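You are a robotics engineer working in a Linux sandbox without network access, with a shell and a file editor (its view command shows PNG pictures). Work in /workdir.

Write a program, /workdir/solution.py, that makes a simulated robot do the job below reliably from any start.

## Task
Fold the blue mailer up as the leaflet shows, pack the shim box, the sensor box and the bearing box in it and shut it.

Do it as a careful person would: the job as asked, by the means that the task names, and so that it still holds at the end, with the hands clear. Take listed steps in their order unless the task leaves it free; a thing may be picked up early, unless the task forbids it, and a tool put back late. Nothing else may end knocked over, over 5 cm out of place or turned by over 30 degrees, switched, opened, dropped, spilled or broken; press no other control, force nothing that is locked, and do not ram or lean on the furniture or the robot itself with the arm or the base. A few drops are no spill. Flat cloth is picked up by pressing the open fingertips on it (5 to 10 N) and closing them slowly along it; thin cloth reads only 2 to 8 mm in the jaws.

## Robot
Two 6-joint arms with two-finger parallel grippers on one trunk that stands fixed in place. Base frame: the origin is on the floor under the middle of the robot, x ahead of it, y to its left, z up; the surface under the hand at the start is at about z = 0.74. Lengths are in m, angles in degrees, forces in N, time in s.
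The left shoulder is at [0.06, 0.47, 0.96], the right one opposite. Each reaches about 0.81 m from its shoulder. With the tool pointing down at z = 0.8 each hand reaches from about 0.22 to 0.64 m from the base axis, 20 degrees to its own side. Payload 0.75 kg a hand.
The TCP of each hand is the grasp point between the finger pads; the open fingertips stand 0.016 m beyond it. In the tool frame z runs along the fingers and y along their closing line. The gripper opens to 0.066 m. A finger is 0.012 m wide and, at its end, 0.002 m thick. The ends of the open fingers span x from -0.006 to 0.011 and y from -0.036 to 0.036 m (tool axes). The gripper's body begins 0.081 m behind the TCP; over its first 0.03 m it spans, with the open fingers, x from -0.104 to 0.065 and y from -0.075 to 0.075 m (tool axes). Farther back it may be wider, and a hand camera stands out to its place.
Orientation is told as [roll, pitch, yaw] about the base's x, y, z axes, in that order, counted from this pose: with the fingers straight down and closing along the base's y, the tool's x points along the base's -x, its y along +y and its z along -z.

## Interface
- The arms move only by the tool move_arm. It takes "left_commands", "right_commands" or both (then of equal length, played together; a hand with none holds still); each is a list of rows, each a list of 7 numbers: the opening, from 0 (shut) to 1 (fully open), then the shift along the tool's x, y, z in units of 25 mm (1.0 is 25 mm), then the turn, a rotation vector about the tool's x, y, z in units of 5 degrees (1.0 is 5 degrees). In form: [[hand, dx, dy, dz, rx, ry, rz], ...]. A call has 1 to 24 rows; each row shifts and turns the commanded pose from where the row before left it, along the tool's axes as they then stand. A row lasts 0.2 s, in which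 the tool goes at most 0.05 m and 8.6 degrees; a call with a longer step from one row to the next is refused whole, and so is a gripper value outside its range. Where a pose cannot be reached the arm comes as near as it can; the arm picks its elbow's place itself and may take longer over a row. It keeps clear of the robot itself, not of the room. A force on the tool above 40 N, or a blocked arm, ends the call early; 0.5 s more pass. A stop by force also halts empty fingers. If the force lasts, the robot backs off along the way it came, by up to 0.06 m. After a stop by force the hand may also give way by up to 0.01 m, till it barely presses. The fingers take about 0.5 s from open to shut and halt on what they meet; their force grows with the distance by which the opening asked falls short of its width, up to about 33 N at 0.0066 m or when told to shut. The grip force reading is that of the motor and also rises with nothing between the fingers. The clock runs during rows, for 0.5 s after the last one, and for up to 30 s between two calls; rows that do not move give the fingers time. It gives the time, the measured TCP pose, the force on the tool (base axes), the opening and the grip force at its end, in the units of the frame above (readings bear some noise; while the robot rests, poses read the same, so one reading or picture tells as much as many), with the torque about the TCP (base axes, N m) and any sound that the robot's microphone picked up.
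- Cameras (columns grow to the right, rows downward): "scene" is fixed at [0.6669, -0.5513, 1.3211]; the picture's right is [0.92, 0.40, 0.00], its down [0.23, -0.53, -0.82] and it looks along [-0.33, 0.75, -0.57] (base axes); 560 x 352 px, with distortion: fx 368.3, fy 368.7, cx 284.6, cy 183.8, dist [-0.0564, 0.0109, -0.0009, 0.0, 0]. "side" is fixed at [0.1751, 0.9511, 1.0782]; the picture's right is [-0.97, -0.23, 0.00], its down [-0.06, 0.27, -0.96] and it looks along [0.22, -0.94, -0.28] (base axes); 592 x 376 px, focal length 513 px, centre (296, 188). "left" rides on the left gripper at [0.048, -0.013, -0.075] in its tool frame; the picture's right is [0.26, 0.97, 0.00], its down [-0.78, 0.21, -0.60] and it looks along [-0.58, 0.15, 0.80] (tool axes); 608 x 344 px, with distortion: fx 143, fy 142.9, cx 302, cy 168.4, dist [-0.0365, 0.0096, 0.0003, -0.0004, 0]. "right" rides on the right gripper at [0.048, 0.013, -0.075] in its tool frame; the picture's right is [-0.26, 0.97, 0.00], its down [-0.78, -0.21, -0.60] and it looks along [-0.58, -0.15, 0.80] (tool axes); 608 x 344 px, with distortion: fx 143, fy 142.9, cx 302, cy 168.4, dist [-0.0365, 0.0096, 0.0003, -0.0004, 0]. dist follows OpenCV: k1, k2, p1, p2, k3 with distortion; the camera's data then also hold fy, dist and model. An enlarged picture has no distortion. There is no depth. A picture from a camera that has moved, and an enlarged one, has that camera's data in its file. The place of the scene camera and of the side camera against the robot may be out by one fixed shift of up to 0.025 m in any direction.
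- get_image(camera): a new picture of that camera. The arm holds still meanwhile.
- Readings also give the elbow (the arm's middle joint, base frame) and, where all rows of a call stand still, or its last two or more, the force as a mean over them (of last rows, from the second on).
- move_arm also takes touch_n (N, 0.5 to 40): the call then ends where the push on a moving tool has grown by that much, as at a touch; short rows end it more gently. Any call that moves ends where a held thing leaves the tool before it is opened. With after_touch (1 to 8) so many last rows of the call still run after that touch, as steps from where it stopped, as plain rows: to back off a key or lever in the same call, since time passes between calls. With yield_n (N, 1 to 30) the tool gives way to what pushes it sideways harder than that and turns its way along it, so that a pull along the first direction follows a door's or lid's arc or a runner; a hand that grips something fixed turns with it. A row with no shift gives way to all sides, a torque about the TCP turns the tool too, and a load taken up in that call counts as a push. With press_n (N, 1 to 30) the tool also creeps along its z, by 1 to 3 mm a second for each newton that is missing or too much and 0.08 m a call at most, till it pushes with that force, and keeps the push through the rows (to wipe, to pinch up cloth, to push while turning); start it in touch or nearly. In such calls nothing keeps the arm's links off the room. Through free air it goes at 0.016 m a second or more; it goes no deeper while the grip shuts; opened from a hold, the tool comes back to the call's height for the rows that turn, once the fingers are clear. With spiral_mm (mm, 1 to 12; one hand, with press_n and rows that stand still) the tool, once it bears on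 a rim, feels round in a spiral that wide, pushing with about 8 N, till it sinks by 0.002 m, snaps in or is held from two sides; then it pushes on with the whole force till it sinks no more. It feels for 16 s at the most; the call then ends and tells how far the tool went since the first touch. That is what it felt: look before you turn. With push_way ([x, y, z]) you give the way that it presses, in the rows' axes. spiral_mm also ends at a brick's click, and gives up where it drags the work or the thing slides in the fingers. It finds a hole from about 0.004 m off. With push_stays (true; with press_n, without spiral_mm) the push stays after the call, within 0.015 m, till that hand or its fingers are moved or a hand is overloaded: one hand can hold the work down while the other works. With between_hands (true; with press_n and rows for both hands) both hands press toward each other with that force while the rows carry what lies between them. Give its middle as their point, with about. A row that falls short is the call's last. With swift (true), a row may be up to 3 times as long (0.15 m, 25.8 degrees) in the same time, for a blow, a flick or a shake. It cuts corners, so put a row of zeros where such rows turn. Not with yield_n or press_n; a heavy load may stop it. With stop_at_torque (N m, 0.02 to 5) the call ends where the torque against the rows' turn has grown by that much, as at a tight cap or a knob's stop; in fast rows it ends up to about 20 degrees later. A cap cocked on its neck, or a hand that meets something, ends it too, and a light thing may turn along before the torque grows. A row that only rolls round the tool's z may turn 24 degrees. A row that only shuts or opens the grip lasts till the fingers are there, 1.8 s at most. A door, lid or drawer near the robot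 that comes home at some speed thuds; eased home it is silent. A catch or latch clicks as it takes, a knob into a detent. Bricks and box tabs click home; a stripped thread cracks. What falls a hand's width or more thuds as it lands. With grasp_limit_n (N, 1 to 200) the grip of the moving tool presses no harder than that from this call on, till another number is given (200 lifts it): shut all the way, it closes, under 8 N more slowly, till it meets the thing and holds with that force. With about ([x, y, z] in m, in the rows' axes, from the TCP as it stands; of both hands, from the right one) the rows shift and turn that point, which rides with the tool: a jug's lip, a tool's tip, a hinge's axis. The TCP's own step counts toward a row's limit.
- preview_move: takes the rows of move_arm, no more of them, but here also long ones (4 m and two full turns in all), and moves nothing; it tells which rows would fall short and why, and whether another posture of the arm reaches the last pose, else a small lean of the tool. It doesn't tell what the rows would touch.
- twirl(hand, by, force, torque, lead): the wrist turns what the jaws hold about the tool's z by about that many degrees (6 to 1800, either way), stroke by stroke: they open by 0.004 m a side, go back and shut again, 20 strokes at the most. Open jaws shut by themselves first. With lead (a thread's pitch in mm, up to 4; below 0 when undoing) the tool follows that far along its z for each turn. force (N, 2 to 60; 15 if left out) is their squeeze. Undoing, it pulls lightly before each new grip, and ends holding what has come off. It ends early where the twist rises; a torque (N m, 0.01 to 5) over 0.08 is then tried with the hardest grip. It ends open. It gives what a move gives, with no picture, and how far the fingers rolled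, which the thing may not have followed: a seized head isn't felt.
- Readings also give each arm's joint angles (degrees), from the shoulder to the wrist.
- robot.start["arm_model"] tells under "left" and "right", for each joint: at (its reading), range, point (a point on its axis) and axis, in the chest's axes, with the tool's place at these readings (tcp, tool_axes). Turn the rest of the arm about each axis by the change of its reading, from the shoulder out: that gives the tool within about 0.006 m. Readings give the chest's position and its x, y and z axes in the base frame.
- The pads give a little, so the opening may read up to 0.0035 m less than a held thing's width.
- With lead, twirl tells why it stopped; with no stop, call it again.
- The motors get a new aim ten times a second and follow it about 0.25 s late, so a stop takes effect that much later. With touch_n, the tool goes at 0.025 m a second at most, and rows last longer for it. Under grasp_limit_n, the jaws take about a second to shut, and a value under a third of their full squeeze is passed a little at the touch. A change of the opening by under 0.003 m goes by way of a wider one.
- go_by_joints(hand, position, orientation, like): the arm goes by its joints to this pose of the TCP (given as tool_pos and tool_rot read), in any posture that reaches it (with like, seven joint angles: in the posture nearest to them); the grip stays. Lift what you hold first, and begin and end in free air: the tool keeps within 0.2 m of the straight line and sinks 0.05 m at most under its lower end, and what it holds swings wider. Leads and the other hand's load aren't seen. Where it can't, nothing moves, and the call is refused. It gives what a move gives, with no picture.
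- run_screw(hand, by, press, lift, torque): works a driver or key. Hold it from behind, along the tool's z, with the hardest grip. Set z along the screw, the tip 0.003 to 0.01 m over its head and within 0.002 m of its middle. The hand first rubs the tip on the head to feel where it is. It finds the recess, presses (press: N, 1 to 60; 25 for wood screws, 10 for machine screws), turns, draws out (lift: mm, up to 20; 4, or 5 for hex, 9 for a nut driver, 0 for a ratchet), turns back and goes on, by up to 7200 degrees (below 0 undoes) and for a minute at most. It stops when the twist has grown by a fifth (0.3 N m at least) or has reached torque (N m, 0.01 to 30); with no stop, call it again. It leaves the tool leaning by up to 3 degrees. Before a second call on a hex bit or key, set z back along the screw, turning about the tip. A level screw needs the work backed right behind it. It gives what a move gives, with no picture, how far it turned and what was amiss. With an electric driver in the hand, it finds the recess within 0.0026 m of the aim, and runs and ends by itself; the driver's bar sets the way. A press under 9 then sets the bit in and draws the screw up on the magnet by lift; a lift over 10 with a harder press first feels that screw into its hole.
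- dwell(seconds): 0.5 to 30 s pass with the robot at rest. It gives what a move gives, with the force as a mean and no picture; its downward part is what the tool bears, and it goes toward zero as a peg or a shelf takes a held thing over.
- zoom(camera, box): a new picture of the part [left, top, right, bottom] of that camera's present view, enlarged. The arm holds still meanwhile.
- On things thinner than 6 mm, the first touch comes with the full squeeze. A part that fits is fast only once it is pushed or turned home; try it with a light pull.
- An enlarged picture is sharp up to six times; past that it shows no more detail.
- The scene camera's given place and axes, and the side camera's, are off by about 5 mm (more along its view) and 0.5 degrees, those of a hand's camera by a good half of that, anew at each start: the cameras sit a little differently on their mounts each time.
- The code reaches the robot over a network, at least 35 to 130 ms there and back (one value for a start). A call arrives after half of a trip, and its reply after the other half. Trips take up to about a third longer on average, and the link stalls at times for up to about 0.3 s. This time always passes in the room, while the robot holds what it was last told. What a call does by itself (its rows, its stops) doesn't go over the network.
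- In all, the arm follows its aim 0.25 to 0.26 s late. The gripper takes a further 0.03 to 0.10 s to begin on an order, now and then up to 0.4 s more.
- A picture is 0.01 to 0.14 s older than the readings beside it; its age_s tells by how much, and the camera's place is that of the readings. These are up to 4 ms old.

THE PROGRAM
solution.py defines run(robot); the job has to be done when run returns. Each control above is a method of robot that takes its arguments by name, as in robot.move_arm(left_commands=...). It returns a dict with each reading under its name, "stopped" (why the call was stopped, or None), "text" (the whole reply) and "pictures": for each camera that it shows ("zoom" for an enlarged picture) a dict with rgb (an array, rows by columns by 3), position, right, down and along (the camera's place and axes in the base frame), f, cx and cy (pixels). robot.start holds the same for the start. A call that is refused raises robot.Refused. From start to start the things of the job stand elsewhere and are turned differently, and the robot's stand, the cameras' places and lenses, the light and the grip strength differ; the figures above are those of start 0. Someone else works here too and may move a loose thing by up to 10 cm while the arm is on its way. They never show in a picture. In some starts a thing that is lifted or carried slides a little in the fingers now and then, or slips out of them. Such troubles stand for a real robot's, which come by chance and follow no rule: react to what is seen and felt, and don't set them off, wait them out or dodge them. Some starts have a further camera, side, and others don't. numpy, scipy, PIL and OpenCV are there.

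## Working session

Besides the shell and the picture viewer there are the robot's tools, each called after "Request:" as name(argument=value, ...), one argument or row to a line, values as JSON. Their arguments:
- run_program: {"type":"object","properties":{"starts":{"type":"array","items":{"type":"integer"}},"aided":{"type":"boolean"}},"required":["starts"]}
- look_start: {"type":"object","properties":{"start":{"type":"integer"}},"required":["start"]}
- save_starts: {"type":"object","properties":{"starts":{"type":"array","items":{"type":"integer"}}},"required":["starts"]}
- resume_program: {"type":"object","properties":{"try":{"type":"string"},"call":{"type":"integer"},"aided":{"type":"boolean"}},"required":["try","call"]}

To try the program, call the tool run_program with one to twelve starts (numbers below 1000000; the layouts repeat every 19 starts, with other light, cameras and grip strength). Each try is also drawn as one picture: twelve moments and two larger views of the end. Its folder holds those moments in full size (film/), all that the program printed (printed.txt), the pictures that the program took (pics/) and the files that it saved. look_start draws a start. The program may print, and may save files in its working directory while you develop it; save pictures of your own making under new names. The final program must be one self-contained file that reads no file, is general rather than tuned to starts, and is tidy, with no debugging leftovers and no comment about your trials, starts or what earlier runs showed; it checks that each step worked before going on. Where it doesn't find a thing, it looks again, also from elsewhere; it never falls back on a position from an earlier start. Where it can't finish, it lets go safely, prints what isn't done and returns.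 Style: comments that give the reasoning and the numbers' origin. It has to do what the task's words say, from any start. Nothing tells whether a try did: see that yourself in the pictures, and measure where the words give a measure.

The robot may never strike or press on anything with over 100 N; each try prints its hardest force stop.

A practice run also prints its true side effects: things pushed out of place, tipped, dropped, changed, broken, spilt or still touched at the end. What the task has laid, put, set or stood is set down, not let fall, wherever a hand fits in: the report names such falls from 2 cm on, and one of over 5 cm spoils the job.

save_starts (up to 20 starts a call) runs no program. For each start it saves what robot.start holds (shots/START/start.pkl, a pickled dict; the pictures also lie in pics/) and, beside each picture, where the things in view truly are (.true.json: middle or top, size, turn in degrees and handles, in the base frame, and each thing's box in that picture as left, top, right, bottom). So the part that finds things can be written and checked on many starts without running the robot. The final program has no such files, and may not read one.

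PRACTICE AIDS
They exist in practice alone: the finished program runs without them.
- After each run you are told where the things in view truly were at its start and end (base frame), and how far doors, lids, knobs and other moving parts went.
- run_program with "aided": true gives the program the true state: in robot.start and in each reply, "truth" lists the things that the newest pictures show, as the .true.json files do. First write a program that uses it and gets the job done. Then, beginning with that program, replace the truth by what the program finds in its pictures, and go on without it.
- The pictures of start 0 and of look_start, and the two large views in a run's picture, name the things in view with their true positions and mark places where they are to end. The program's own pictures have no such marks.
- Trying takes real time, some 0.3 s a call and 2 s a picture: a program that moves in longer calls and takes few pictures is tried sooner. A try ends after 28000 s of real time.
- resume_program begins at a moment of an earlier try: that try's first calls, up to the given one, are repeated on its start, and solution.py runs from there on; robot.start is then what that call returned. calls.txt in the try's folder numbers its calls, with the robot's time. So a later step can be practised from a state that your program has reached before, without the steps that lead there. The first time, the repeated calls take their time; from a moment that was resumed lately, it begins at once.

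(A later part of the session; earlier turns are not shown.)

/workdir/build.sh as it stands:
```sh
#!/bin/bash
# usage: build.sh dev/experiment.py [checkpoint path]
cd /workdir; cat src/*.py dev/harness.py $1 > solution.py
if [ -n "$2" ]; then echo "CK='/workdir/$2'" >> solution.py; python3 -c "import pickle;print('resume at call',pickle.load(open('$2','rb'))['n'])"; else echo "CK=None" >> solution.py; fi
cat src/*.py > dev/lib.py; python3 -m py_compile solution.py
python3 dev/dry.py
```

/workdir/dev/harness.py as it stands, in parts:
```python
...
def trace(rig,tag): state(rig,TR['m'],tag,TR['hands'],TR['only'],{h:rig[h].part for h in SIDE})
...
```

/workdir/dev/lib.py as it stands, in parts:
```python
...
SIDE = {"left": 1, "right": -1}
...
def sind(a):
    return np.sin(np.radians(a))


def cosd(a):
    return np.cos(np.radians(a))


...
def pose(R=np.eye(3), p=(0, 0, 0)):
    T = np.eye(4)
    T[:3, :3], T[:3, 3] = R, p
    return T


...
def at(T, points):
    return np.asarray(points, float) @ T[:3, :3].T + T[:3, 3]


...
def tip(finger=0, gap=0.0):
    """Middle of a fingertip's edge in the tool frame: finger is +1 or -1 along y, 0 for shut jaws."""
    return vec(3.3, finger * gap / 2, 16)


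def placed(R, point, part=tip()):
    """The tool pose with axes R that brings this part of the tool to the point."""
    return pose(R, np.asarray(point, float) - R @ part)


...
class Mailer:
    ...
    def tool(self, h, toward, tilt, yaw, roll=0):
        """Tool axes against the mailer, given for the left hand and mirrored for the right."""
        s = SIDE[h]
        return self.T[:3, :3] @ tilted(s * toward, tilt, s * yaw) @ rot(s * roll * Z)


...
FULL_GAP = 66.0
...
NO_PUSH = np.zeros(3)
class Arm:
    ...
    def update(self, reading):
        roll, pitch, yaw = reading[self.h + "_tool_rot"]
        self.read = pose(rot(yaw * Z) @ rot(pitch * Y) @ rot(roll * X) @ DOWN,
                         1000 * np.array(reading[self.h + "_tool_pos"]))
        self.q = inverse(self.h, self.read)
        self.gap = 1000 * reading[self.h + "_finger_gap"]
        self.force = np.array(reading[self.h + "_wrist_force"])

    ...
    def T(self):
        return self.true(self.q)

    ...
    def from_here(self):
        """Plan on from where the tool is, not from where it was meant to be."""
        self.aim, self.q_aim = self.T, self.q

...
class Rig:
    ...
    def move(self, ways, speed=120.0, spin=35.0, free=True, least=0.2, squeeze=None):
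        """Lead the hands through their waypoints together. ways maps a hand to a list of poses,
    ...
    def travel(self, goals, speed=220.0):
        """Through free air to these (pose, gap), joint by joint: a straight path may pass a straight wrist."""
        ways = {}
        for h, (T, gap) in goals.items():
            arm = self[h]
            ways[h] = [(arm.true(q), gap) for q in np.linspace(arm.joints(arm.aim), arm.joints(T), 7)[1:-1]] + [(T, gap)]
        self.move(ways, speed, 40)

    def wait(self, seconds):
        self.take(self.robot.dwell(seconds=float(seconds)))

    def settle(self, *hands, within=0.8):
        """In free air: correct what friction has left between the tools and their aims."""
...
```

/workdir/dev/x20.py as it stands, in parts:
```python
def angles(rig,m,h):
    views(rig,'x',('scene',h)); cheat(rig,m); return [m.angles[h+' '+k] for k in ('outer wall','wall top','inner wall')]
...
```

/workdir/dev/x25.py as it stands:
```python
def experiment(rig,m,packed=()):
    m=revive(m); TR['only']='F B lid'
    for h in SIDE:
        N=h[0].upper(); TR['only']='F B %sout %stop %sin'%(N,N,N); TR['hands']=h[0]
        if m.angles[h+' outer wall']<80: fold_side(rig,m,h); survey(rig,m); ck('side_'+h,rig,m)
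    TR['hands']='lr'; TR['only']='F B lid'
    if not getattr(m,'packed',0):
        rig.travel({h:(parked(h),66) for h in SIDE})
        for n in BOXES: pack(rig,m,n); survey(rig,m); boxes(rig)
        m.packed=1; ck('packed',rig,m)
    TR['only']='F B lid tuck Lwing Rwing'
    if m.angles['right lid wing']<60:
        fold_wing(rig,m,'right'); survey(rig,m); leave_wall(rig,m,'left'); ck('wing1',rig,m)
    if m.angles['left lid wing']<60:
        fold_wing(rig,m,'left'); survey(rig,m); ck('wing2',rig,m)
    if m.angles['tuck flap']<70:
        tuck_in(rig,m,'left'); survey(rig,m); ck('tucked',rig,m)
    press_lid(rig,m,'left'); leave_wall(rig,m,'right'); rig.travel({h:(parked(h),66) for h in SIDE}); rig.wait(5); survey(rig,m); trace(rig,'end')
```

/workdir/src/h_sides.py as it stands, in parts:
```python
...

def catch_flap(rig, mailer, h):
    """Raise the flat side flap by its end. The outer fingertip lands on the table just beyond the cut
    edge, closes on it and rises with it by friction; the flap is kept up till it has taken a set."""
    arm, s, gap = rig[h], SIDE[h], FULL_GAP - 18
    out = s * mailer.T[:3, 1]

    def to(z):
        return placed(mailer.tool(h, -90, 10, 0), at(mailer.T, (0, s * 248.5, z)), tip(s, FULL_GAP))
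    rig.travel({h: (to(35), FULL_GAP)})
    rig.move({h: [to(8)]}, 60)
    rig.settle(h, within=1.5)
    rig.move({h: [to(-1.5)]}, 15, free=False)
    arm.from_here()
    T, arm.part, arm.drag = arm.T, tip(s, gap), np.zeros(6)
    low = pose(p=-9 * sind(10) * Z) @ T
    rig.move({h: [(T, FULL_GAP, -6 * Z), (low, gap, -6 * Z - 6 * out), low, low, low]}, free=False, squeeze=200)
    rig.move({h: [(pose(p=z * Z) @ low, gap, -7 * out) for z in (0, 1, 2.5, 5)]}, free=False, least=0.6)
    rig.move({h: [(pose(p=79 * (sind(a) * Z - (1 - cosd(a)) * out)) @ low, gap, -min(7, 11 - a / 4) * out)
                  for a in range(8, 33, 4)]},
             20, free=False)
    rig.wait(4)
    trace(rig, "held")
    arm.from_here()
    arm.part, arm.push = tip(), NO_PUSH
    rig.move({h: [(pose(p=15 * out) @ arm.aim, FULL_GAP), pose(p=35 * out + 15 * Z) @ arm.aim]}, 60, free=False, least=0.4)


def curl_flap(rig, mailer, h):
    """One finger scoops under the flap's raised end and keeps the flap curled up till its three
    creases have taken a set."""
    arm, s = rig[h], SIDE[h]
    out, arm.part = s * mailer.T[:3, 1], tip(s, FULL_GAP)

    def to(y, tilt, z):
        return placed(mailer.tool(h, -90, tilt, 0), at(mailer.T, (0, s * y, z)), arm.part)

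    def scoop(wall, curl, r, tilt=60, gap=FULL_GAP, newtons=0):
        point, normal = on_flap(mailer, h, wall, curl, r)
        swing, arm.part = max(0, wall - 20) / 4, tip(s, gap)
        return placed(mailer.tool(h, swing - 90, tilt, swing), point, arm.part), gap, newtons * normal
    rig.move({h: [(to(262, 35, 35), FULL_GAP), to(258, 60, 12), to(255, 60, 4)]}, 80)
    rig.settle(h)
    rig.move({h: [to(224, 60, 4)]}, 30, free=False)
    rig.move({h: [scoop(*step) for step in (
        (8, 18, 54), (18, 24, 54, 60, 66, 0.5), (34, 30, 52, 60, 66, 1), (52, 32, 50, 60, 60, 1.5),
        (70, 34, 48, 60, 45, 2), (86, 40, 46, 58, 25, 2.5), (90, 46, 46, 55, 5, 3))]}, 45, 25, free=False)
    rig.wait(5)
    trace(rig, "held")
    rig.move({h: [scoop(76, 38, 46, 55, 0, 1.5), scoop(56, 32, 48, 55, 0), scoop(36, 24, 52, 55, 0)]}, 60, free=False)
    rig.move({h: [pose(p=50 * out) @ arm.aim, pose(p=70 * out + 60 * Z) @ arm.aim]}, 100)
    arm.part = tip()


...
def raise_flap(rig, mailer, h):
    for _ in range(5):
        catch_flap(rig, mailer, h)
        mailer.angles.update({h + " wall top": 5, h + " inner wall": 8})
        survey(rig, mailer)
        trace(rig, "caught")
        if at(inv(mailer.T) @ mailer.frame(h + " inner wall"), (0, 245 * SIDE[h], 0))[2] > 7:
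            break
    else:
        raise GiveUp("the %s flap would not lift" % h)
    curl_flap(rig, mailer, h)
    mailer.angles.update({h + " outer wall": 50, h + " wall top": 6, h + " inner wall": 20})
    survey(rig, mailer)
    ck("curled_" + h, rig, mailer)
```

```bash
cd /workdir; cat src/d_rig.py; cat dev/harness.py
```

```text
# ---------------------------------------------------------------- the arms

# Fitted to where the joints come to rest: each stops short of its command by FRICTION, against
# its last movement, and hangs off it by SAG per metre of the lever that the hand's weight has on it;
# the friction too grows with that lever. STIFFNESS (N m per radian) is the slope of the force
# reading against each joint's lag.
FRICTION = vec(0.14, 0.1, 0.3, 0.21, 0.23, 0.23)
FRICTION_GROWTH = vec(0, 1.5, 0.63, 0, 0, 0)
SAG = vec(0, 2.04, 1.1, 6.1, 1.0, 0)
WEIGHT_AT = vec(0, 0, -142)
STIFFNESS = vec(65, 280, 280, 20, 100, 10)
FULL_GAP = 66.0
ROW = 0.2
NO_PUSH = np.zeros(3)


class Arm:
    """One arm: what it was told, what it reads and where it truly is."""

    def __init__(self, h, reading):
        self.h = h
        self.error = np.zeros(12)       # joint offsets, shift of the arm's foot, shift of the tool
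        self.mount = mount(h)
        self.bias = np.zeros(6)
        self.part = tip()               # the point of the tool that pushes
        self.update(reading)
        self.restart()
        # At the start the arm hangs about 6 mm under a command that points straight down.
        self.command = pose(DOWN, self.read[:3, 3] + (1, 0, 6))

    def update(self, reading):
        roll, pitch, yaw = reading[self.h + "_tool_rot"]
        self.read = pose(rot(yaw * Z) @ rot(pitch * Y) @ rot(roll * X) @ DOWN,
                         1000 * np.array(reading[self.h + "_tool_pos"]))
        self.q = inverse(self.h, self.read)
        self.gap = 1000 * reading[self.h + "_finger_gap"]
        self.force = np.array(reading[self.h + "_wrist_force"])

    def restart(self):
        """After a stop, the robot's command is the one that keeps the arm where it is."""
        self.aim, self.aim_gap = self.T, min(self.gap, FULL_GAP)
        self.q_aim, self.drag, self.push = self.q, np.zeros(6), NO_PUSH
        self.command = forward(self.h, self.q + self.lead(self.q))

    def true(self, q, error=None):
        e = self.error if error is None else error
        return pose(p=e[6:9]) @ forward(self.h, q + e[:6]) @ pose(p=e[9:])

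    def joints(self, T):
        """The readings at which the tool truly has the pose T."""
        e = self.error
        return inverse(self.h, pose(p=-e[6:9]) @ T @ pose(p=-e[9:])) - e[:6]

    @property
    def T(self):
        return self.true(self.q)

    def levers(self, q, point):
        """How far this point of the tool goes for each joint, in metres per radian."""
        here = at(forward(self.h, q), point)
        return np.array([at(forward(self.h, q + 0.01 * e), point) - here for e in np.eye(6)]) / np.radians(10)

    def give(self, way):
        """How far the pushing part gives way to a force along this direction, in mm per newton."""
        return 1000 * ((self.levers(self.q, self.part) @ way) ** 2 / STIFFNESS).sum()

    def lead(self, q):
        """How far the joints' commands must lie from q to hold the arm there with its push."""
        lever = self.levers(q, WEIGHT_AT)[:, 2]
        return self.bias + SAG * lever + (FRICTION + FRICTION_GROWTH * np.abs(lever)) * self.drag \
            + np.degrees(self.levers(q, self.part) @ self.push / STIFFNESS)

    def learn(self, joints=True, share=0.45):
        """In free air, what is left between aim and reading is partly an error of the lead."""
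        self.bias = np.clip(self.bias + joints * share * np.clip(self.q_aim - self.q, -0.8, 0.8), -1.5, 1.5)

    def from_here(self):
        """Plan on from where the tool is, not from where it was meant to be."""
        self.aim, self.q_aim = self.T, self.q

    def row(self, T, gap, push):
        """The row of move_arm that aims the tool at T, leading each joint by its friction."""
        q = self.joints(T)
        if (q < LIMITS[:, 0]).any() or (q > LIMITS[:, 1]).any() or q[2] < 12:
            raise GiveUp("the %s hand cannot reach %s" % (self.h, np.round(T[:3, 3])))
        self.drag, self.push = np.clip(self.drag + (q - self.q_aim) / 0.1, -1, 1), push
        step = apart(self.command, forward(self.h, q + self.lead(q)))
        step /= max(1, np.linalg.norm(step[:3]) / 49, np.linalg.norm(step[3:]) / 8.5)
        self.command = self.command @ nudge(step)
        self.aim, self.q_aim, self.aim_gap = T, q, gap
        return [float(np.clip(gap / FULL_GAP, 0, 1))] + (step / vec(25, 25, 25, 5, 5, 5)).tolist()


class Rig:
    """Both arms and the cameras, in the true base frame."""

    def __init__(self, robot):
        self.robot = robot
        self.arms = {h: Arm(h, robot.start) for h in SIDE}
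        self.scene_fix = np.eye(4)
        self.heard = ""

    def __getitem__(self, h):
        return self.arms[h]

    def take(self, reading):
        for arm in self.arms.values():
            arm.update(reading)
        self.heard += reading["text"]
        return reading

    def plan(self, ways, speed, spin, least):
        """Each hand's pose, gap and push, row by row."""
        rows, starts = [], [(self[h].aim, self[h].aim_gap, self[h].push) for h in ways]
        for legs in zip(*ways.values()):
            ends = [(leg if isinstance(leg, tuple) else (leg,)) for leg in legs]
            ends = [end + start[len(end):] for start, end in zip(starts, ends)]
            steps = [apart(start[0], end[0]) for start, end in zip(starts, ends)]
            seconds = max(max(np.linalg.norm(s[:3]) / speed, np.linalg.norm(s[3:]) / spin, least) for s in steps)
            count = int(np.ceil(seconds / ROW - 1e-6))
            rows += [{h: (blend(A, B, t), gap_a + t * (gap_b - gap_a), push_a + t * (push_b - push_a))
                      for h, (A, gap_a, push_a), (B, gap_b, push_b) in zip(ways, starts, ends)}
                     for t in np.arange(1, count + 1) / count]
            starts = ends
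        return rows

    def move(self, ways, speed=120.0, spin=35.0, free=True, least=0.2, squeeze=None):
        """Lead the hands through their waypoints together. ways maps a hand to a list of poses,
        (pose, gap) or (pose, gap, push); lists are of equal length. Speeds are per second, and a leg
        lasts least seconds or more. free tells that the hands touch nothing firmer than a flap."""
        plan, before, spare = self.plan(ways, speed, spin, least), {h: self[h].q for h in ways}, int(not free)
        while plan:
            order = {h + "_commands": [self[h].row(*aims[h]) for aims in plan[:24]] for h in plan[0]}
            if squeeze:
                order["grasp_limit_n"] = squeeze
            reading = self.take(self.robot.move_arm(**order))
            why = reading["stopped"] or ("out of reach" if "out of reach" in reading["text"] else "")
            if not why:
                plan = plan[24:]
                continue
            stay = {h: (arm.aim, arm.aim_gap, arm.push) for h, arm in self.arms.items()}
            for arm in self.arms.values():
                arm.restart()
            # Card that gives way between the jaws reads as a lost grip, and the joints' friction can lift a
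            # firm push to the force limit for a moment. A stop ends every push, so both hands ease back
            # in and go on; the caller checks its own grip. A second stop by force is an obstacle.
            spare -= "left the tool" not in why
            row = re.search(r"row (\d+)", why)
            if spare < 0 or not row:
                raise GiveUp("a move was stopped: " + why.split(";")[0])
            rest = [{**stay, **aims} for aims in plan[int(row[1]) - 1:]]
            plan = self.plan({h: [aim] for h, aim in rest[0].items()}, 40, 20, 0.4) + rest[1:]
        for h in ways:
            if free and not self[h].push.any():
                self[h].learn((self[h].q - before[h]) * self[h].drag > 0.3)
                self[h].q_aim = self[h].q

    def travel(self, goals, speed=220.0):
        """Through free air to these (pose, gap), joint by joint: a straight path may pass a straight wrist."""
        ways = {}
        for h, (T, gap) in goals.items():
            arm = self[h]
            ways[h] = [(arm.true(q), gap) for q in np.linspace(arm.joints(arm.aim), arm.joints(T), 7)[1:-1]] + [(T, gap)]
        self.move(ways, speed, 40)

    def wait(self, seconds):
        self.take(self.robot.dwell(seconds=float(seconds)))

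    def settle(self, *hands, within=0.8):
        """In free air: correct what friction has left between the tools and their aims."""
        biases = {h: self[h].bias for h in hands}
        for _ in range(3):
            off = [h for h in hands if np.linalg.norm(apart(self[h].T, self[h].aim)[:3]) > within]
            if off:
                self.move({h: [self[h].aim] for h in off}, free=False)
            for h in off:
                self[h].learn()
                self[h].q_aim = self[h].q
        for h in hands:
            self[h].bias = biases[h]

    def hold(self, poses, newtons=8.0):
        """Come down from just above these poses until the fingertips rest on the card, and keep it down.
        The push is given to the joints as torques: a command straight down would drag the card along."""
        self.move({h: [pose(p=7 * Z) @ T] for h, T in poses.items()}, 60)
        self.move({h: [pose(p=-2.5 * Z) @ T] for h, T in poses.items()}, 20, free=False)
        for h in poses:
            self[h].from_here()
            self[h].drag = np.zeros(6)
        self.move({h: [(self[h].aim, self[h].aim_gap, -newtons * Z)] for h in poses}, free=False, least=0.6)

    def let_up(self, *hands, by=25.0):
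        """End a hold and rise straight up."""
        for h in hands:
            self[h].from_here()
            self[h].push = np.zeros(3)
        self.move({h: [self[h].aim, pose(p=by * Z) @ self[h].aim] for h in hands}, 80, free=False)

    def look(self, camera, box=None):
        """A picture, with the camera's pose as well as it is known."""
        if box is None:
            view = View(self.robot.get_image(camera=camera)["pictures"][camera])
        else:
            view = View(self.robot.zoom(camera=camera, box=[int(b) for b in box])["pictures"]["zoom"])
        if camera in SIDE:
            view.T = self[camera].T @ self[camera].mount
        elif camera == "scene":
            view.T = self.scene_fix @ view.T
        return view


def parked(h):
    """Beside the work, high enough to pass over anything on the table."""
    return placed(tilted(0, 0, -40 * SIDE[h]), (310, 340 * SIDE[h], 960))


def calibrate(rig, blank):
    """Each hand looks at the flat blank from several poses. One fit then gives the blank's pose and
    the errors of both arms, so that the fingertips are known against the card to about 1 mm."""
    sights = []
    for h, s in SIDE.items():
        arm, views, qs = rig[h], [], []
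        # x and y of the fingertips from the blank's middle, their height, and the tool's lean and yaw
        for x, y, z, toward, tilt, yaw in (
                (40, 150, 110, -60, 5, -30), (50, 60, 120, -10, 30, 20), (130, 60, 110, -60, 25, -30),
                (60, -20, 90, -90, 40, -80), (30, 60, 100, -150, 25, -130), (50, 170, 90, -120, 10, -170)):
            point = blank[:3, 3] + (x, s * y, z)
            point[0], point[1] = max(point[0], 320), s * max(s * point[1], y - 40)
            rig.move({h: [placed(tilted(s * toward, tilt, s * yaw), point)]}, 200, 40)
            views.append(rig.look(h))
            qs.append(arm.q)
        rig.move({h: [parked(h)]}, 200, 40)
        arm.mount = find_mount(h, views, arm.gap)
        for view, q in zip(views, qs):
            view.T = arm.true(q) @ arm.mount
            fit = fit_blank(view, inv(spot_blank(view, blank)[0]) @ view.T)
            if fit:
                # 0.5 mm and 0.1 degrees of play in the joints come on top of the picture's own error
                spread = np.linalg.inv(fit[1]) + np.diag(np.repeat([0.5, 0.1], 3) ** 2)
                sights.append((h, q, fit[0], np.linalg.cholesky(np.linalg.inv(spread)).T))
        if sum(sight[0] == h for sight in sights) < 4:
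            raise GiveUp("the %s hand's camera cannot make out the blank" % h)
    spread = np.r_[np.tile([1, 1, 1, 2, 2, 5, 2, 2, 2, 0.7, 0.7, 0.7], 2), 30, 30, 5]

    def errors(x):
        place = blank @ pose(rot(x[26] * Z), (x[24], x[25], 0))
        return np.concatenate([x / spread] + [
            weight @ apart(seen, inv(place) @ rig[h].true(q, x[:12] if h == "left" else x[12:24]) @ rig[h].mount)
            for h, q, seen, weight in sights])
    x = least_squares(errors, least_squares(errors, np.zeros(27)).x, loss="soft_l1", f_scale=1.5).x
    rig["left"].error, rig["right"].error = x[:12], x[12:24]
    for arm in rig.arms.values():
        arm.aim = arm.true(arm.q_aim)
    return blank @ pose(rot(x[26] * Z), (x[24], x[25], 0))


# ================= development only =================
import pickle, os, sys, time
np.set_printoptions(precision=1,suppress=True,linewidth=200)
class Spy:
    def __init__(s,robot,n=0):
        s.robot=robot; s.start=robot.start; s.Refused=robot.Refused; s.n=n; s.log=[]; s.last=robot.start; s.rig=None; s.tag=''
    def __getattr__(s,name):
        f=getattr(s.robot,name)
        def call(**k):
            r=f(**k); s.n+=1
            if 'clock' in r: s.last=r
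            elif 'truth' in r: s.last=dict(s.last,truth=r['truth'])
            e=dict(n=s.n,name=name,k=k,r=dict(r),tag=s.tag)
            if s.rig: e['arms']={h:dict(a.__dict__) for h,a in s.rig.arms.items()}; e['scene_fix']=s.rig.scene_fix; e['fix']=getattr(s.rig,'fix',np.eye(4))
            s.log.append(e)
            for line in r.get('text','').split('\n'):
                if 'clock' in r and not line.startswith(('left_','right_','chest','clock')) and 'joints allow' not in line and 'stops so far' not in line: say('   [%d] TEXT'%s.n,line[:90])
            return r
        return call
_out=None
def say(*a):
    global _out
    if _out is None: _out=open('out.txt','w')
    print(*a,file=_out,flush=True)
SHORT={'front wall':'F','back wall':'B','lid':'lid','tuck flap':'tuck'}
for _s in ('left','right'):
    for _k,_v in (('front ear','fe'),('back ear','be'),('outer wall','out'),('wall top','top'),('inner wall','in'),('lid wing','wing')): SHORT[_s+' '+_k]=_s[0].upper()+_v
def truth(rig,only=None):
    tr={t['name']:t for t in rig.robot.last.get('truth',[])}; o=[]
    if 'blue mailer' in tr: m=tr['blue mailer']; o.append('M(%d,%d,%d y%d t%s)'%(*(1000*np.array(m['centre'])-[0,0,741]),wrap(m['yaw']+90),m['tilt']))
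    for k,v in SHORT.items():
        t=tr.get('blue mailer '+k)
        if t and (only is None and abs(t['now'])>0.6 or only and v in only.split()): o.append('%s=%d'%(v,round(t['now'])))
    return ' '.join(o)
def snap(rig,centre,cam='scene',w=200,name=''):
    P=View(rig.robot.start0[cam]); px=P.project(np.array(centre,float)); d=at(inv(P.T),centre)[2]; r=P.f[0]*w/d
    b=np.clip([px[0]-r,px[1]-.63*r,px[0]+r,px[1]+.63*r],0,np.r_[P.size,P.size])
    t=rig.robot.tag; rig.robot.tag='snap '+name; v=rig.look(cam,b); rig.robot.tag=t; return v
def checkpoint(name,rig,**state):
    d={k:v for k,v in rig.__dict__.items() if k!='robot'}
    pickle.dump(dict(n=rig.robot.n,arms={h:a.__dict__ for h,a in rig.arms.items()},rig={k:v for k,v in d.items() if k!='arms'},state=state,start0=rig.robot.start0),open('ck_%s.pkl'%name,'wb'))
    say('CHECKPOINT',name,'call',rig.robot.n,'t=%.0f'%rig.robot.last.get('clock',0))
def begin(robot,ck=None):
    spy=Spy(robot)
    if ck is None:
        rig=Rig(spy); spy.start0={k:v for k,v in robot.start['pictures'].items()}; state={}
    else:
        c=min((pickle.load(open(k,'rb')) for k in ck.split(',')),key=lambda c:sum(np.linalg.norm(c['arms'][h]['read'][:3,3]-1000*np.array(robot.start[h+'_tool_pos'])) for h in SIDE)); rig=Rig.__new__(Rig); rig.__dict__.update(c['rig']); rig.robot=spy; rig.arms={}
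        for h,d in c['arms'].items(): a=Arm.__new__(Arm); a.part=tip(); a.__dict__.update(d); rig.arms[h]=a
        spy.n=c['n']; spy.start0=c['start0']; state=c['state']
    spy.rig=rig
    return rig,state
def run(robot):
    rig,state=begin(robot,CK)
    try: experiment(rig,**state)
    except Exception:
        import traceback; say(traceback.format_exc()[-1200:])
    pickle.dump(rig.robot.log,open('log.pkl','wb'))
def now(rig,short):
    n='blue mailer '+{v:k for k,v in SHORT.items()}[short]
    t={t['name']:t for t in rig.robot.last['truth']}.get(n); return t['now'] if t else np.nan
PIV={'back wall':(56.5,0),'front wall':(-56.5,0),'lid':(129.5,0),'tuck flap':(239.3,0)}
for _h,_s in SIDE.items():
    for _k,_v in (('front ear',(-93.8,90)),('back ear',(93.8,90)),('outer wall',(0,93.2)),('wall top',(0,166.2)),('inner wall',(0,173.1)),('lid wing',(182.9,82.2))): PIV[_h+' '+_k]=(_v[0],_v[1]*_s)
_LAST=dict(T=None,angles={})
def true_mailer(reply,angles=None):
    tr={t['name']:t for t in reply['truth']}; m=tr.get('blue mailer'); M=Mailer(np.eye(4))
    M.angles.update(angles or _LAST['angles'])
    seen={k:tr['blue mailer '+k] for k in PIV if 'blue mailer '+k in tr}
    for k,t in seen.items(): M.angles[k]=t['now']
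    def known(k): return k=='floor' or k in seen and known(PANELS[k][0])
    ks=[k for k in seen if known(PANELS[k][0])]
    A=np.array([vec(0,0,1)]*bool(m)+[at(M.frame(PANELS[k][0]),(*PIV[k],1.5)) for k in ks]); Bp=1000*np.array(([m['centre']] if m else [])+[seen[k]['pivot'] for k in ks])
    M.seen=list(seen)
    if not m and len(ks)<2: M.T=_LAST['T'] if _LAST['T'] is not None else TR['m'].T; return M
    f=lambda x:np.r_[(at(on_table(*x),A)-Bp)[:,:2].ravel(),wrap(x[2]-m['yaw']-90) if m else 0]
    M.T=on_table(*least_squares(f,[*Bp[0,:2],m['yaw']+90 if m else 0]).x); _LAST.update(T=M.T,angles=dict(M.angles)); return M
def true_place(rig): return true_mailer(rig.robot.last).T
def cheat(rig,m):
    t=true_mailer(rig.robot.last,m.angles); m.T=rig.fix@t.T; m.angles=t.angles
def state(rig,m,tag,hands='lr',only=None,parts={}):
    s=tag+' t%.0f'%rig.robot.last['clock']; I=inv(rig.fix@true_place(rig)) if 'truth' in rig.robot.last else inv(m.T)
    for h in SIDE:
        if h[0] in hands:
            a=rig[h]; p=parts.get(h,tip()); s+=' %s%s e%s'%(h[0],np.round(at(I@a.T,p)).astype(int),np.round(at(I@a.aim,p)-at(I@a.T,p)).astype(int))
    say(' '.join(s.split()).replace('[ ','['),truth(rig,only))
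def views(rig,name,cams=('scene','left','right')):
    t=rig.robot.tag; rig.robot.tag='view '+name
    for c in cams: rig.look(c)
    rig.robot.tag=t
def preview(rig,ways):
    k={}
    for h,Ts in ways.items():
        c=rig[h].command; rows=[]
        for T in Ts:
            q=rig[h].joints(T); T=forward(h,q+rig[h].lead(q)); rows.append([1.0]+(apart(c,T)/vec(25,25,25,5,5,5)).tolist()); c=T
        k[h+'_commands']=rows
    return rig.robot.preview_move(**k)
TR=dict(m=None,hands='lr',only=None)
def trace(rig,tag): state(rig,TR['m'],tag,TR['hands'],TR['only'],{h:rig[h].part for h in SIDE})
def revive(d):
    m=Mailer(np.eye(4)); m.__dict__.update(d); TR['m']=m; return m
DRY=False

def survey(rig,m,cams=('scene','left','right')):
    t=rig.robot.tag; rig.robot.tag='survey'
    for c in cams: rig.look(c); rig.robot.log[-1]['prior']=(m.T.copy(),dict(m.angles))
    rig.robot.tag=t; cheat(rig,m)
def ck(name,rig,m): trace(rig,name); checkpoint(name,rig,m=m.__dict__)
def opening(rig):
    blank=spot_blank(View(rig.robot.start['pictures']['scene']))[0]
    rig.move({h:[parked(h)] for h in SIDE},200,40)
    blank=calibrate(rig,blank) if not DRY else blank; m=revive(Mailer(blank).__dict__); rig.look('scene'); rig.fix=blank@inv(true_place(rig))
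    return m
def find_box(rig,name):
    if not DRY:
        t=rig.robot.tag; rig.robot.tag='box '+name; rig.look('scene'); rig.robot.tag=t
    for e in [dict(r=rig.robot.last)]+rig.robot.log[::-1]:
        for t in e['r'].get('truth',[]):
            if t['name']==name: return rig.fix@on_table(1000*t['centre'][0],1000*t['centre'][1],t['yaw'])
    return on_table(*{'shim box':(337,450,135),'sensor box':(529,213,90),'bearing box':(226,-379,143)}[name])
def boxes(rig):
    I=inv(true_place(rig)); say('  boxes',[(t['name'][:4],np.round(at(I,1000*np.array(t['centre']))).astype(int).tolist(),round(wrap(t['yaw']+heading(I))),t['tilt']) for t in rig.robot.last['truth'] if t['name'] in BOXES])
```

```bash
cd /workdir; cat src/i_pack.py src/j_lid.py src/g_ears.py; cat runs/072_start1/out.txt 2>/dev/null | head -20
```

```text
# ---------------------------------------------------------------- packing

# Length, width and height of each box; its place in the stack (x in the mailer's frame, turn, height
# of its underside); and the tool's tilt. In the middle, the stack is clear of the wings and the tuck flap.
BOXES = {"shim box": ((90, 52, 16), (4, 0, CARD), 14),
         "sensor box": ((100, 46, 17), (-9, -90, CARD + 16), 18),
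         "bearing box": ((75, 50, 16), (-9, 0, CARD + 33), 14)}
GRIP = 18.0


# The gripper's rail, camera and bracket as points in the tool frame, from the hand's description and pictures.
HAND_POINTS = np.vstack([np.stack(np.meshgrid(*(np.linspace(a, b, 2 + (b - a) // 12) for a, b in part)), -1).reshape(-1, 3)
                         for part in (((-33, 22), (-80, 80), (-110, -78)), ((22, 66), (-24, 24), (-98, -68)),
                                      ((-104, -30), (-23, 23), (-112, -81)))])
TRUNK = np.array([(-200, -620, 783), (172, 620, 835)])      # the plate that the arms stand on


def clearance(mailer, T):
    """Distance from the gripper's body to the trunk and to the rectangles round the mailer's panels."""
    blocks = [(np.eye(4), *TRUNK)] + [(mailer.frame(name), (*np.min(panel[3], 0), 0), (*np.max(panel[3], 0), CARD))
                                      for name, panel in PANELS.items()]
    return min(np.linalg.norm(points - np.clip(points, low, high), axis=1).min()
               for frame, low, high in blocks for points in [at(inv(frame) @ T, HAND_POINTS)])


def grip_on(name):
    """The tool's pose in the frame under a box's middle: jaws across its width, tips 4 mm above its underside."""
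    return placed(tilted(0, BOXES[name][2], 180), (0, 0, 4 + 5 * sind(BOXES[name][2])))


def pick(rig, h, name, T):
    """Take the box with the tool at T and lift it; tells whether it is in the jaws."""
    arm, width = rig[h], BOXES[name][0][1]
    rig.travel({h: (pose(p=50 * Z) @ T, FULL_GAP)})
    rig.move({h: [pose(p=22 * Z) @ T]}, 80)
    rig.settle(h, within=1.5)
    rig.move({h: [T]}, 40)
    rig.move({h: [(T, 0)]}, squeeze=GRIP)
    rig.move({h: [pose(p=30 * Z) @ T]}, 60)
    trace(rig, "picked gap %.1f" % arm.gap)
    return abs(arm.gap - width + 1) < 4


def set_down(rig, h, name, T):
    arm = rig[h]
    rig.move({h: [pose(p=8 * Z) @ T]}, 70)
    rig.settle(h, within=1.5)
    rig.move({h: [pose(p=-1.5 * Z) @ T]}, 20, free=False)
    trace(rig, "set gap %.1f" % arm.gap)
    arm.from_here()
    rig.move({h: [(arm.aim, BOXES[name][0][1] + 10)] * 3}, free=False, squeeze=200)


def pack(rig, mailer, name):
    box = find_box(rig, name)
    h = "left" if box[1, 3] > mailer.T[1, 3] else "right"
    s, (x, turn, z) = SIDE[h], BOXES[name][1]
    goal = mailer.T @ pose(rot(s * turn * Z), (x, 0, z)) @ grip_on(name)
    T = max((box @ pose(rot(flip * Z)) @ grip_on(name) for flip in (0, 180)),
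            key=lambda T: 3 * min(slack(h, T), 8) + min(clearance(mailer, T), 20) - abs(inverse(h, T)[5] - inverse(h, goal)[5]) / 40)
    if not pick(rig, h, name, T):
        raise GiveUp("the %s is not in the jaws" % name)
    over = pose(p=(95 - z) * Z - 8 * mailer.T[:3, 0]) @ goal
    if turn:
        over = turn_about(over[:3, 3], -6 * mailer.T[:3, 1]) @ over
    side = pose(p=mailer.T[:3, :3] @ (-40, 170 * s, 0)) @ over
    rig.travel({h: (side, 0)}, 180)
    rig.move({h: [over]})
    set_down(rig, h, name, goal)
    rig.move({h: [over, side]}, 120)
    rig.travel({h: (parked(h), FULL_GAP)})


# ---------------------------------------------------------------- the lid

def hold_wall(rig, mailer, h, newtons=20):
    """Two fingertips, 50 mm apart, hold the box down by the top of a side wall, from outside the lid's way."""
    R = mailer.tool(h, -90, 52, 0, -90)
    rig[h].part = min((vec(x, 0, 16) for x in (-1.4, 8)), key=lambda p: R[2] @ p)
    T = placed(R, at(mailer.T, (-15, 90 * SIDE[h], 76.5)), rig[h].part)
    rig.travel({h: (pose(p=30 * Z + 30 * SIDE[h] * mailer.T[:3, 1]) @ T, 46)})
    rig.hold({h: T}, newtons)


def leave_wall(rig, mailer, h):
    rig.let_up(h, by=10)
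    rig[h].part = tip()
    rig.move({h: [pose(p=30 * Z + 70 * SIDE[h] * mailer.T[:3, 1]) @ rig[h].aim]})


def from_side(h, frame, slant, flip):
    """Tool axes that come from this hand's side and close across a panel, slanting toward its x."""
    z, y = frame[:3, :3] @ vec(sind(slant), -SIDE[h] * cosd(slant), 0), flip * SIDE[h] * frame[:3, 2]
    return np.array([np.cross(y, z), y, z]).T


def fold_wing(rig, mailer, h):
    hold_wall(rig, mailer, OTHER[h])
    trace(rig, "holding")
    lid = mailer.angles["lid"]
    overfold(rig, mailer, h, h + " lid wing", from_side(h, mailer.frame("lid"), -20, WING_FLIP), 190, 52,
             {"lid": lid + 4}, {"lid": lid + 4})


def tuck_in(rig, mailer, h):
    """Pinch the tuck flap by its side edge, fold it and swing the lid down in one roll of the hand,
    till the flap's end is inside the front wall. The flap is not overbent: its spring keeps the lid shut."""
    arm, out = rig[h], SIDE[h] * mailer.T[:3, 1]

    def step(back, lid, fold):
        frame = mailer.frame("tuck flap", {"back wall": back, "lid": lid, "tuck flap": fold})
        return placed(from_side(h, frame, 10, TUCK_FLIP), at(frame, (239.3 + 23, 70.5 * SIDE[h], CARD / 2)))
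    back, lid, fold = (mailer.angles[name] for name in ("back wall", "lid", "tuck flap"))
    start = step(back, lid, fold)
    rig.travel({h: (pose(p=60 * out) @ start, 50)})
    rig.move({h: [start]}, 80)
    rig.settle(h)
    rig.move({h: [(start, 0)] * 3}, free=False, squeeze=200)
    trace(rig, "pinched %.1f" % arm.gap)
    for rows in (((86, lid + 4, 20), (87, lid + 10, 40), (88, lid + 16, 60)), ((89, 8, 80), (89, 18, 96), (89, 30, 104)),
                 ((89, 42, 106), (89, 52, 106)), ((89, 60, 105), (89, 67, 103))):
        rig.move({h: [step(*row) for row in rows]}, 40, 25, free=False)
        trace(rig, "swing %s" % (rows[-1],))
    end = step(89, 67, 97)
    rig.move({h: [end, (end, 9), end, end, pose(p=30 * out) @ end, pose(p=70 * out + 30 * Z) @ end]}, 50, free=False)
    mailer.angles.update({"back wall": 88, "lid": 67, "tuck flap": 95})
    rig.travel({h: (beside(mailer, h), 9)})
    trace(rig, "tucked")


def press_lid(rig, mailer, h):
    def step(lid):
        return placed(mailer.tool(h, -60, 25, -60), at(mailer.frame("lid", {"lid": lid}), (222, 0, 0)))
    first = mailer.angles["lid"]
    rig.travel({h: (pose(p=45 * Z + 110 * SIDE[h] * mailer.T[:3, 1]) @ step(first), 0)})
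    rig.move({h: [pose(p=40 * Z) @ step(first), step(first - 5)]}, 90)
    for a in np.linspace(first, 180 - mailer.angles["back wall"] + 1, 4)[1:]:
        rig.move({h: [(step(a), 0, -6 * Z)]}, 25, free=False)
        trace(rig, "press %.0f" % a)
    rig.wait(10)
    trace(rig, "pressed")
    rig.let_up(h, by=60)
    mailer.angles.update({"lid": 180 - mailer.angles["back wall"], "tuck flap": 88})


WING_FLIP, TUCK_FLIP = 1, 1


# ---------------------------------------------------------------- the ears

def beside(mailer, h):
    """Above the side flap and ahead of the lid's wing: from here a hand gets anywhere without brushing the card."""
    return placed(mailer.tool(h, -70, 25, -130), at(mailer.T, (-35, 200 * SIDE[h], 150)))


def enter_floor(rig, mailer, h, x, y, tilt, newtons=22):
    """Come in between the raised walls and hold the floor down, y toward the hand's own side."""
    R = mailer.tool(h, 0, tilt, -180)
    T = placed(R, at(mailer.T, (x, y * SIDE[h], CARD + 1.5)))
    rig.travel({h: (placed(R, at(mailer.T, (-15, y * SIDE[h], 120))), 0)})
    rig.move({h: [pose(p=mailer.T[:3, :3] @ (-4, 0, 40)) @ T]})
    rig.hold({h: T}, newtons)


def leave_floor(rig, mailer, h):
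    rig.let_up(h, by=10)
    y = at(inv(mailer.T) @ rig[h].aim, tip())[1]
    rig.move({h: [placed(mailer.tool(h, 0, 14, -180), at(mailer.T, (-22, y, 120)))]})
    rig.travel({h: (beside(mailer, h), 0)})


def overfold(rig, mailer, h, flap, R, station, reach, swept={}, pinched={}):
    """Fold an ear or a wing, at station along its crease and reach out from it. The open hand comes from
    the side, and its inner finger sweeps the flap round; then the jaws pinch the flap against its
    parent panel, so that it springs back to a little past square. swept and pinched tell how the
    other creases stand meanwhile."""
    arm, s, out = rig[h], SIDE[h], SIDE[h] * mailer.T[:3, 1]
    parent, (_, crease), _, _ = PANELS[flap]
    inward = mailer.frame(parent)[:3, 2]
    inner = np.sign(R[:, 1] @ inward)

    def step(angle, pinch, radius=reach - 7):
        frame = mailer.frame(flap, {flap: angle, **(pinched if pinch else swept)})
        gap = radius * sind(angle) + 5 if pinch else FULL_GAP
        push = angle / 40 * (-sind(angle) * out if pinch else frame[:3, 2])
        return placed(R, at(frame, (station, crease + s * radius, -1)), tip(inner, gap)), gap, push
    start = placed(R, at(mailer.frame(flap), (station, crease + s * reach, 0)) - 17 * inward, tip(inner, FULL_GAP))
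    rig.travel({h: (pose(p=60 * out + 60 * Z) @ start, FULL_GAP)})
    rig.move({h: [pose(p=30 * out) @ start, start]}, 100)
    arm.part = tip(inner, FULL_GAP)
    rig.move({h: [step(a, False, reach - min(a / 10, 7)) for a in (0, 25, 50, 75, 100)]}, 35, free=False)
    trace(rig, "swept")
    arm.part = tip()
    rig.move({h: [step(a, True) for a in (118, 140, 160, 175)]}, 25, free=False, least=0.6, squeeze=200)
    rig.wait(7)
    trace(rig, "held gap %.0f" % arm.gap)
    rig.move({h: [step(a, True)[:2] + (NO_PUSH,) for a in (150, 125, 105, 90)]}, 40, free=False, least=0.4)
    mailer.angles[flap] = 100
    away = pose(p=75 * out) @ arm.aim
    rig.move({h: [away, pose(p=40 * out + 40 * Z) @ away]}, 120)


def fold_ear(rig, mailer, h, wall):
    """The pinch also puts the wall upright."""
    end = np.sign(PANELS[wall][1][0])
    R = mailer.tool(h, -88, 66, 2, 88) if end > 0 else mailer.tool(h, -88, 52, 2, -88)
    overfold(rig, mailer, h, "%s %s ear" % (h, wall.split()[0]), R, 96.5 * end, 43, {wall: 86}, {wall: 91})


def fold_ears(rig, mailer, h):
    """The other hand holds the floor; for the front ear its finger leans back as a stop for the wall."""
    other = OTHER[h]
    enter_floor(rig, mailer, other, -4, 28, 19)
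    fold_ear(rig, mailer, h, "front wall")
    rig.travel({h: (beside(mailer, h), FULL_GAP)})
    trace(rig, "front")
    fold_ear(rig, mailer, h, "back wall")
    rig.travel({h: (beside(mailer, h), FULL_GAP)})
    leave_floor(rig, mailer, other)
t10 x0 N4: (244 0.9|-0.7 1.0 F9) (244 0.9|-1.0 0.7 F8) (244 2.2|-0.8 1.0 F3) (244 5.4|-1.2 1.1 F4) (244 9.7|-1.1 0.8 F3) (244 13.5|-0.9 1.0 F6) (242 18.2|-1.3 0.7 F7) (241 26.1|-1.1 0.7 F6)
t10 x0 N4: (244 1.0|-0.8 1.0 F9) (244 1.0|-0.8 1.0 F10) (244 2.2|-1.1 0.8 F5) (244 4.6|-1.0 0.9 F5) (244 9.1|-0.8 1.2 F8) (244 12.6|-1.0 0.8 F8) (242 18.7|-0.9 0.6 F7) (240 25.4|-1.3 0.5 F9)
t10 x30 N4: (247 0.9|2.2 0.9 F8) (247 1.0|2.0 1.0 F9) (247 1.4|2.0 1.1 F5) (247 5.0|1.8 1.3 F2) (247 9.5|1.9 1.2 F9) (247 12.3|2.0 1.3 F8) (246 19.2|1.8 1.5 F7) (243 26.9|2.0 1.6 F7)
t10 x-30 N4: (247 1.0|2.2 1.0 F9) (247 0.9|2.1 0.9 F9) (247 2.2|2.1 0.6 F5) (247 3.7|2.2 0.8 F6) (247 7.6|1.9 1.0 F8) (246 12.9|1.8 0.9 F7) (245 19.3|1.8 1.0 F8) (243 25.1|1.6 1.2 F8)
t25 x30 N4: (247 1.8|2.4 1.8 F9) (247 1.8|2.5 1.8 F9) (247 2.2|2.3 1.7 F4) (247 4.6|2.1 2.2 F6) (247 8.9|2.0 3.1 F6) (246 13.2|1.6 3.8 F6) (245 19.4|1.5 4.2 F7) (243 27.6|0.8 4.3 F6)
t25 x0 N4: (243 4.1|-2.2 4.2 F11) (243 4.2|-2.3 4.2 F11) (229 6.1|-16.2 6.1 F-2) (229 9.0|-16.2 9.1 F-2) (229 11.2|-15.6 11.2 F-0) (228 16.5|-17.1 16.5 F0) (227 21.8|-17.8 21.8 F0) (225 28.3|-19.7 28.3 F-0)
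t0 x0 N4: (240 3.1|-4.8 3.3 F3) (230 3.5|-15.0 3.5 F1) (228 5.8|-16.6 5.9 F-3) (229 9.0|-16.3 9.0 F-1) (227 14.2|-18.1 14.2 F1) (227 18.2|-18.1 18.3 F1) (225 24.5|-19.8 24.5 F-1) (223 31.2|-22.4 31.2 F1)
t10 x0 N2: (245 0.8|-0.4 0.9 F7) (244 0.8|-0.6 0.9 F8) (244 2.0|-0.9 1.1 F1) (244 4.1|-1.0 1.0 F3) (244 8.7|-0.8 0.8 F4) (244 14.1|-0.8 0.7 F4) (243 20.2|-0.9 0.8 F5) (241 26.7|-0.9 0.7 F5)
```

```bash
cd /workdir; python3 - <<'E'
import re
s=open('src/h_sides.py').read()
a=s.index('def catch_flap'); b=s.index('def curl_flap')
s=s[:a]+'''def catch_flap(rig, mailer, h):
    """Raise the flat side flap by its end. The outer fingertip lands on the table just beyond the cut
    edge, closes on it and rises with it by friction, in slow steps: a quick start strips it off.
    The flap is kept up till it has taken a set. Tells whether it stayed on the finger."""
    arm, s, gap = rig[h], SIDE[h], FULL_GAP - 18
    out = s * mailer.T[:3, 1]

    def to(z):
        return placed(mailer.tool(h, -90, 10, 0), at(mailer.T, (0, s * 248.5, z)), tip(s, FULL_GAP))
    rig.travel({h: (to(20), FULL_GAP)})
    rig.move({h: [to(8)]}, 60)
    rig.settle(h, within=1.5)
    rig.move({h: [to(-1.5)]}, 15, free=False)
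    arm.from_here()
    T, arm.part, arm.drag = arm.T, tip(s, gap), np.zeros(6)
    low = pose(p=-9 * sind(10) * Z) @ T
    rig.move({h: [(T, FULL_GAP, -6 * Z), (low, gap, -6 * Z - 4 * out), low, low, low]}, free=False, squeeze=200)
    for a in (0, 2, 4, 7, 10, 14, 19, 25, 32):
        rig.move({h: [(pose(p=79 * (sind(a) * Z - (1 - cosd(a)) * out)) @ low, gap, -4 * out)]}, 20, free=False, least=0.6)
        # With no edge to push on, the 4 N carry the finger some 10 mm past its aim.
        caught = out @ (at(arm.T, arm.part) - at(arm.aim, arm.part)) > -5
        if not caught:
            break
    else:
        rig.wait(3.5)
    trace(rig, "held %d %s" % (a, caught))
    arm.from_here()
    arm.part, arm.push = tip(), NO_PUSH
    rig.move({h: [(pose(p=15 * out + 3 * Z) @ arm.aim, FULL_GAP), pose(p=35 * out + 15 * Z) @ arm.aim]}, 60, free=False, least=0.4)
    return caught or a > 19


'''+s[b:]
s=s.replace('''    for _ in range(5):
        catch_flap(rig, mailer, h)
        mailer.angles.update({h + " wall top": 5, h + " inner wall": 8})
''','''    for _ in range(8):
        if catch_flap(rig, mailer, h):
            mailer.angles.update({h + " wall top": 5, h + " inner wall": 8})
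''')
open('src/h_sides.py','w').write(s)
E
./build.sh dev/x25.py runs/071_start1/ck_side_right.pkl
```

```text
resume at call 433
dry: 189 s pick:1158 r rail/plate 9
```

Request:
resume_program(
  try="071_start1",
  call=433,
  aided=true,
)

```text
start 1: the program ran to its end; ended at 997 s after 117 calls; force stops 0; side effects: none; picture: runs/073_start1/film.png
truly, at the start (base frame, m): blue mailer middle [0.298, -0.024, 0.741], turned -61.0 degrees; shim box middle [0.337, 0.45, 0.748], turned 135.0 degrees; blue mailer inside top [0.301, -0.022, 0.743], turned -61.0 degrees; sensor box middle [0.496, 0.313, 0.748], turned 99.0 degrees; bearing box middle [0.226, -0.379, 0.748], turned 143.0 degrees; blue mailer left lid wing middle [0.407, 0.16, 0.741], turned to 0.0 degrees (shut 90.0, open 0.0); blue mailer left back ear middle [0.323, 0.121, 0.741], turned to 0.0 degrees (shut 90.0, open 0.0); blue mailer right outer wall middle [0.36, -0.138, 0.741], turned to -0.0 degrees (shut 90.0, open 0.0); blue mailer right wall top middle [0.379, -0.173, 0.741], turned to 0.0 degrees (shut 90.0, open 0.0); blue mailer right front ear middle [0.272, -0.169, 0.741], turned to -0.0 degrees (shut 90.0, open 0.0); blue mailer right back ear middle [0.433, -0.081, 0.741], turned to 0.0 degrees (shut 90.0, open 0.0); blue mailer left inner wall middle [0.198, 0.16, 0.741], turned to 0.0 degrees (shut 90.0, open 0.0); blue mailer right inner wall middle [0.398, -0.207, 0.741], turned to 0.0 degrees (shut 90.0, open 0.0); blue mailer front wall middle [0.216, -0.068, 0.741], turned to -0.0 degrees (shut 90.0, open 0.0); blue mailer left wall top middle [0.216, 0.125, 0.741], turned to 0.0 degrees (shut 90.0, open 0.0); blue mailer back wall middle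 [0.379, 0.021, 0.741], turned to -0.0 degrees (shut 90.0, open 0.0)
truly, at the end (base frame, m): blue mailer middle [0.358, 0.003, 0.741], turned -101.0 degrees; shim box middle [0.363, 0.003, 0.751], turned -11.0 degrees; sensor box middle [0.351, 0.004, 0.767], turned 78.0 degrees; bearing box middle [0.35, 0.005, 0.784], turned -11.0 degrees; blue mailer right lid wing middle [0.353, -0.106, 0.853], turned to -20.2 degrees (shut 90.0, open 0.0); blue mailer left lid wing middle [0.394, 0.105, 0.853], turned to -21.3 degrees (shut 90.0, open 0.0); blue mailer left wall top middle [0.375, 0.091, 0.815], turned to 81.0 degrees (shut 90.0, open 0.0); blue mailer right wall top middle [0.341, -0.086, 0.815], turned to 89.6 degrees (shut 90.0, open 0.0); blue mailer left outer wall middle [0.376, 0.094, 0.778], turned to 89.7 degrees (shut 90.0, open 0.0); blue mailer right outer wall middle [0.34, -0.089, 0.778], turned to 89.6 degrees (shut 90.0, open 0.0); blue mailer right back ear middle [0.371, -0.092, 0.776], turned to 89.5 degrees (shut 90.0, open 0.0); blue mailer left inner wall middle [0.375, 0.087, 0.78], turned to 98.4 degrees (shut 90.0, open 0.0); blue mailer right inner wall middle [0.341, -0.082, 0.779], turned to 89.9 degrees (shut 90.0, open 0.0); blue mailer right front ear middle [0.306, -0.079, 0.779], turned to 89.7 degrees (shut 90.0, open 0.0); blue mailer tuck flap middle [0.294, 0.015, 0.89], turned to 11.5 degrees (shut 90.0, open 0.0); blue mailer lid middle [0.368, 0.001, 0.846], turned to 54.6 degrees (shut 90.0, open 0.0)
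truly, parts that move: blue mailer left lid wing turns from 90 (shut) to 0 (open) degrees: 0 at the start, -37.5 to 10.9 on the way, -21.3 at the end; blue mailer left back ear turns from 90 (shut) to 0 (open) degrees: 0 at the start, 0 to 89.8 on the way, 89.5 at the end; blue mailer right outer wall turns from 90 (shut) to 0 (open) degrees: -0 at the start, -0 to 92.1 on the way, 89.6 at the end; blue mailer right wall top turns from 90 (shut) to 0 (open) degrees: 0 at the start, 0 to 89.6 on the way, 89.6 at the end; blue mailer right front ear turns from 90 (shut) to 0 (open) degrees: -0 at the start, -0 to 107.5 on the way, 89.7 at the end; blue mailer right back ear turns from 90 (shut) to 0 (open) degrees: 0 at the start, 0 to 114.1 on the way, 89.5 at the end; blue mailer left inner wall turns from 90 (shut) to 0 (open) degrees: 0 at the start, 0 to 100.1 on the way, 98.4 at the end; blue mailer right inner wall turns from 90 (shut) to 0 (open) degrees: 0 at the start, -1 to 109.8 on the way, 89.9 at the end
```

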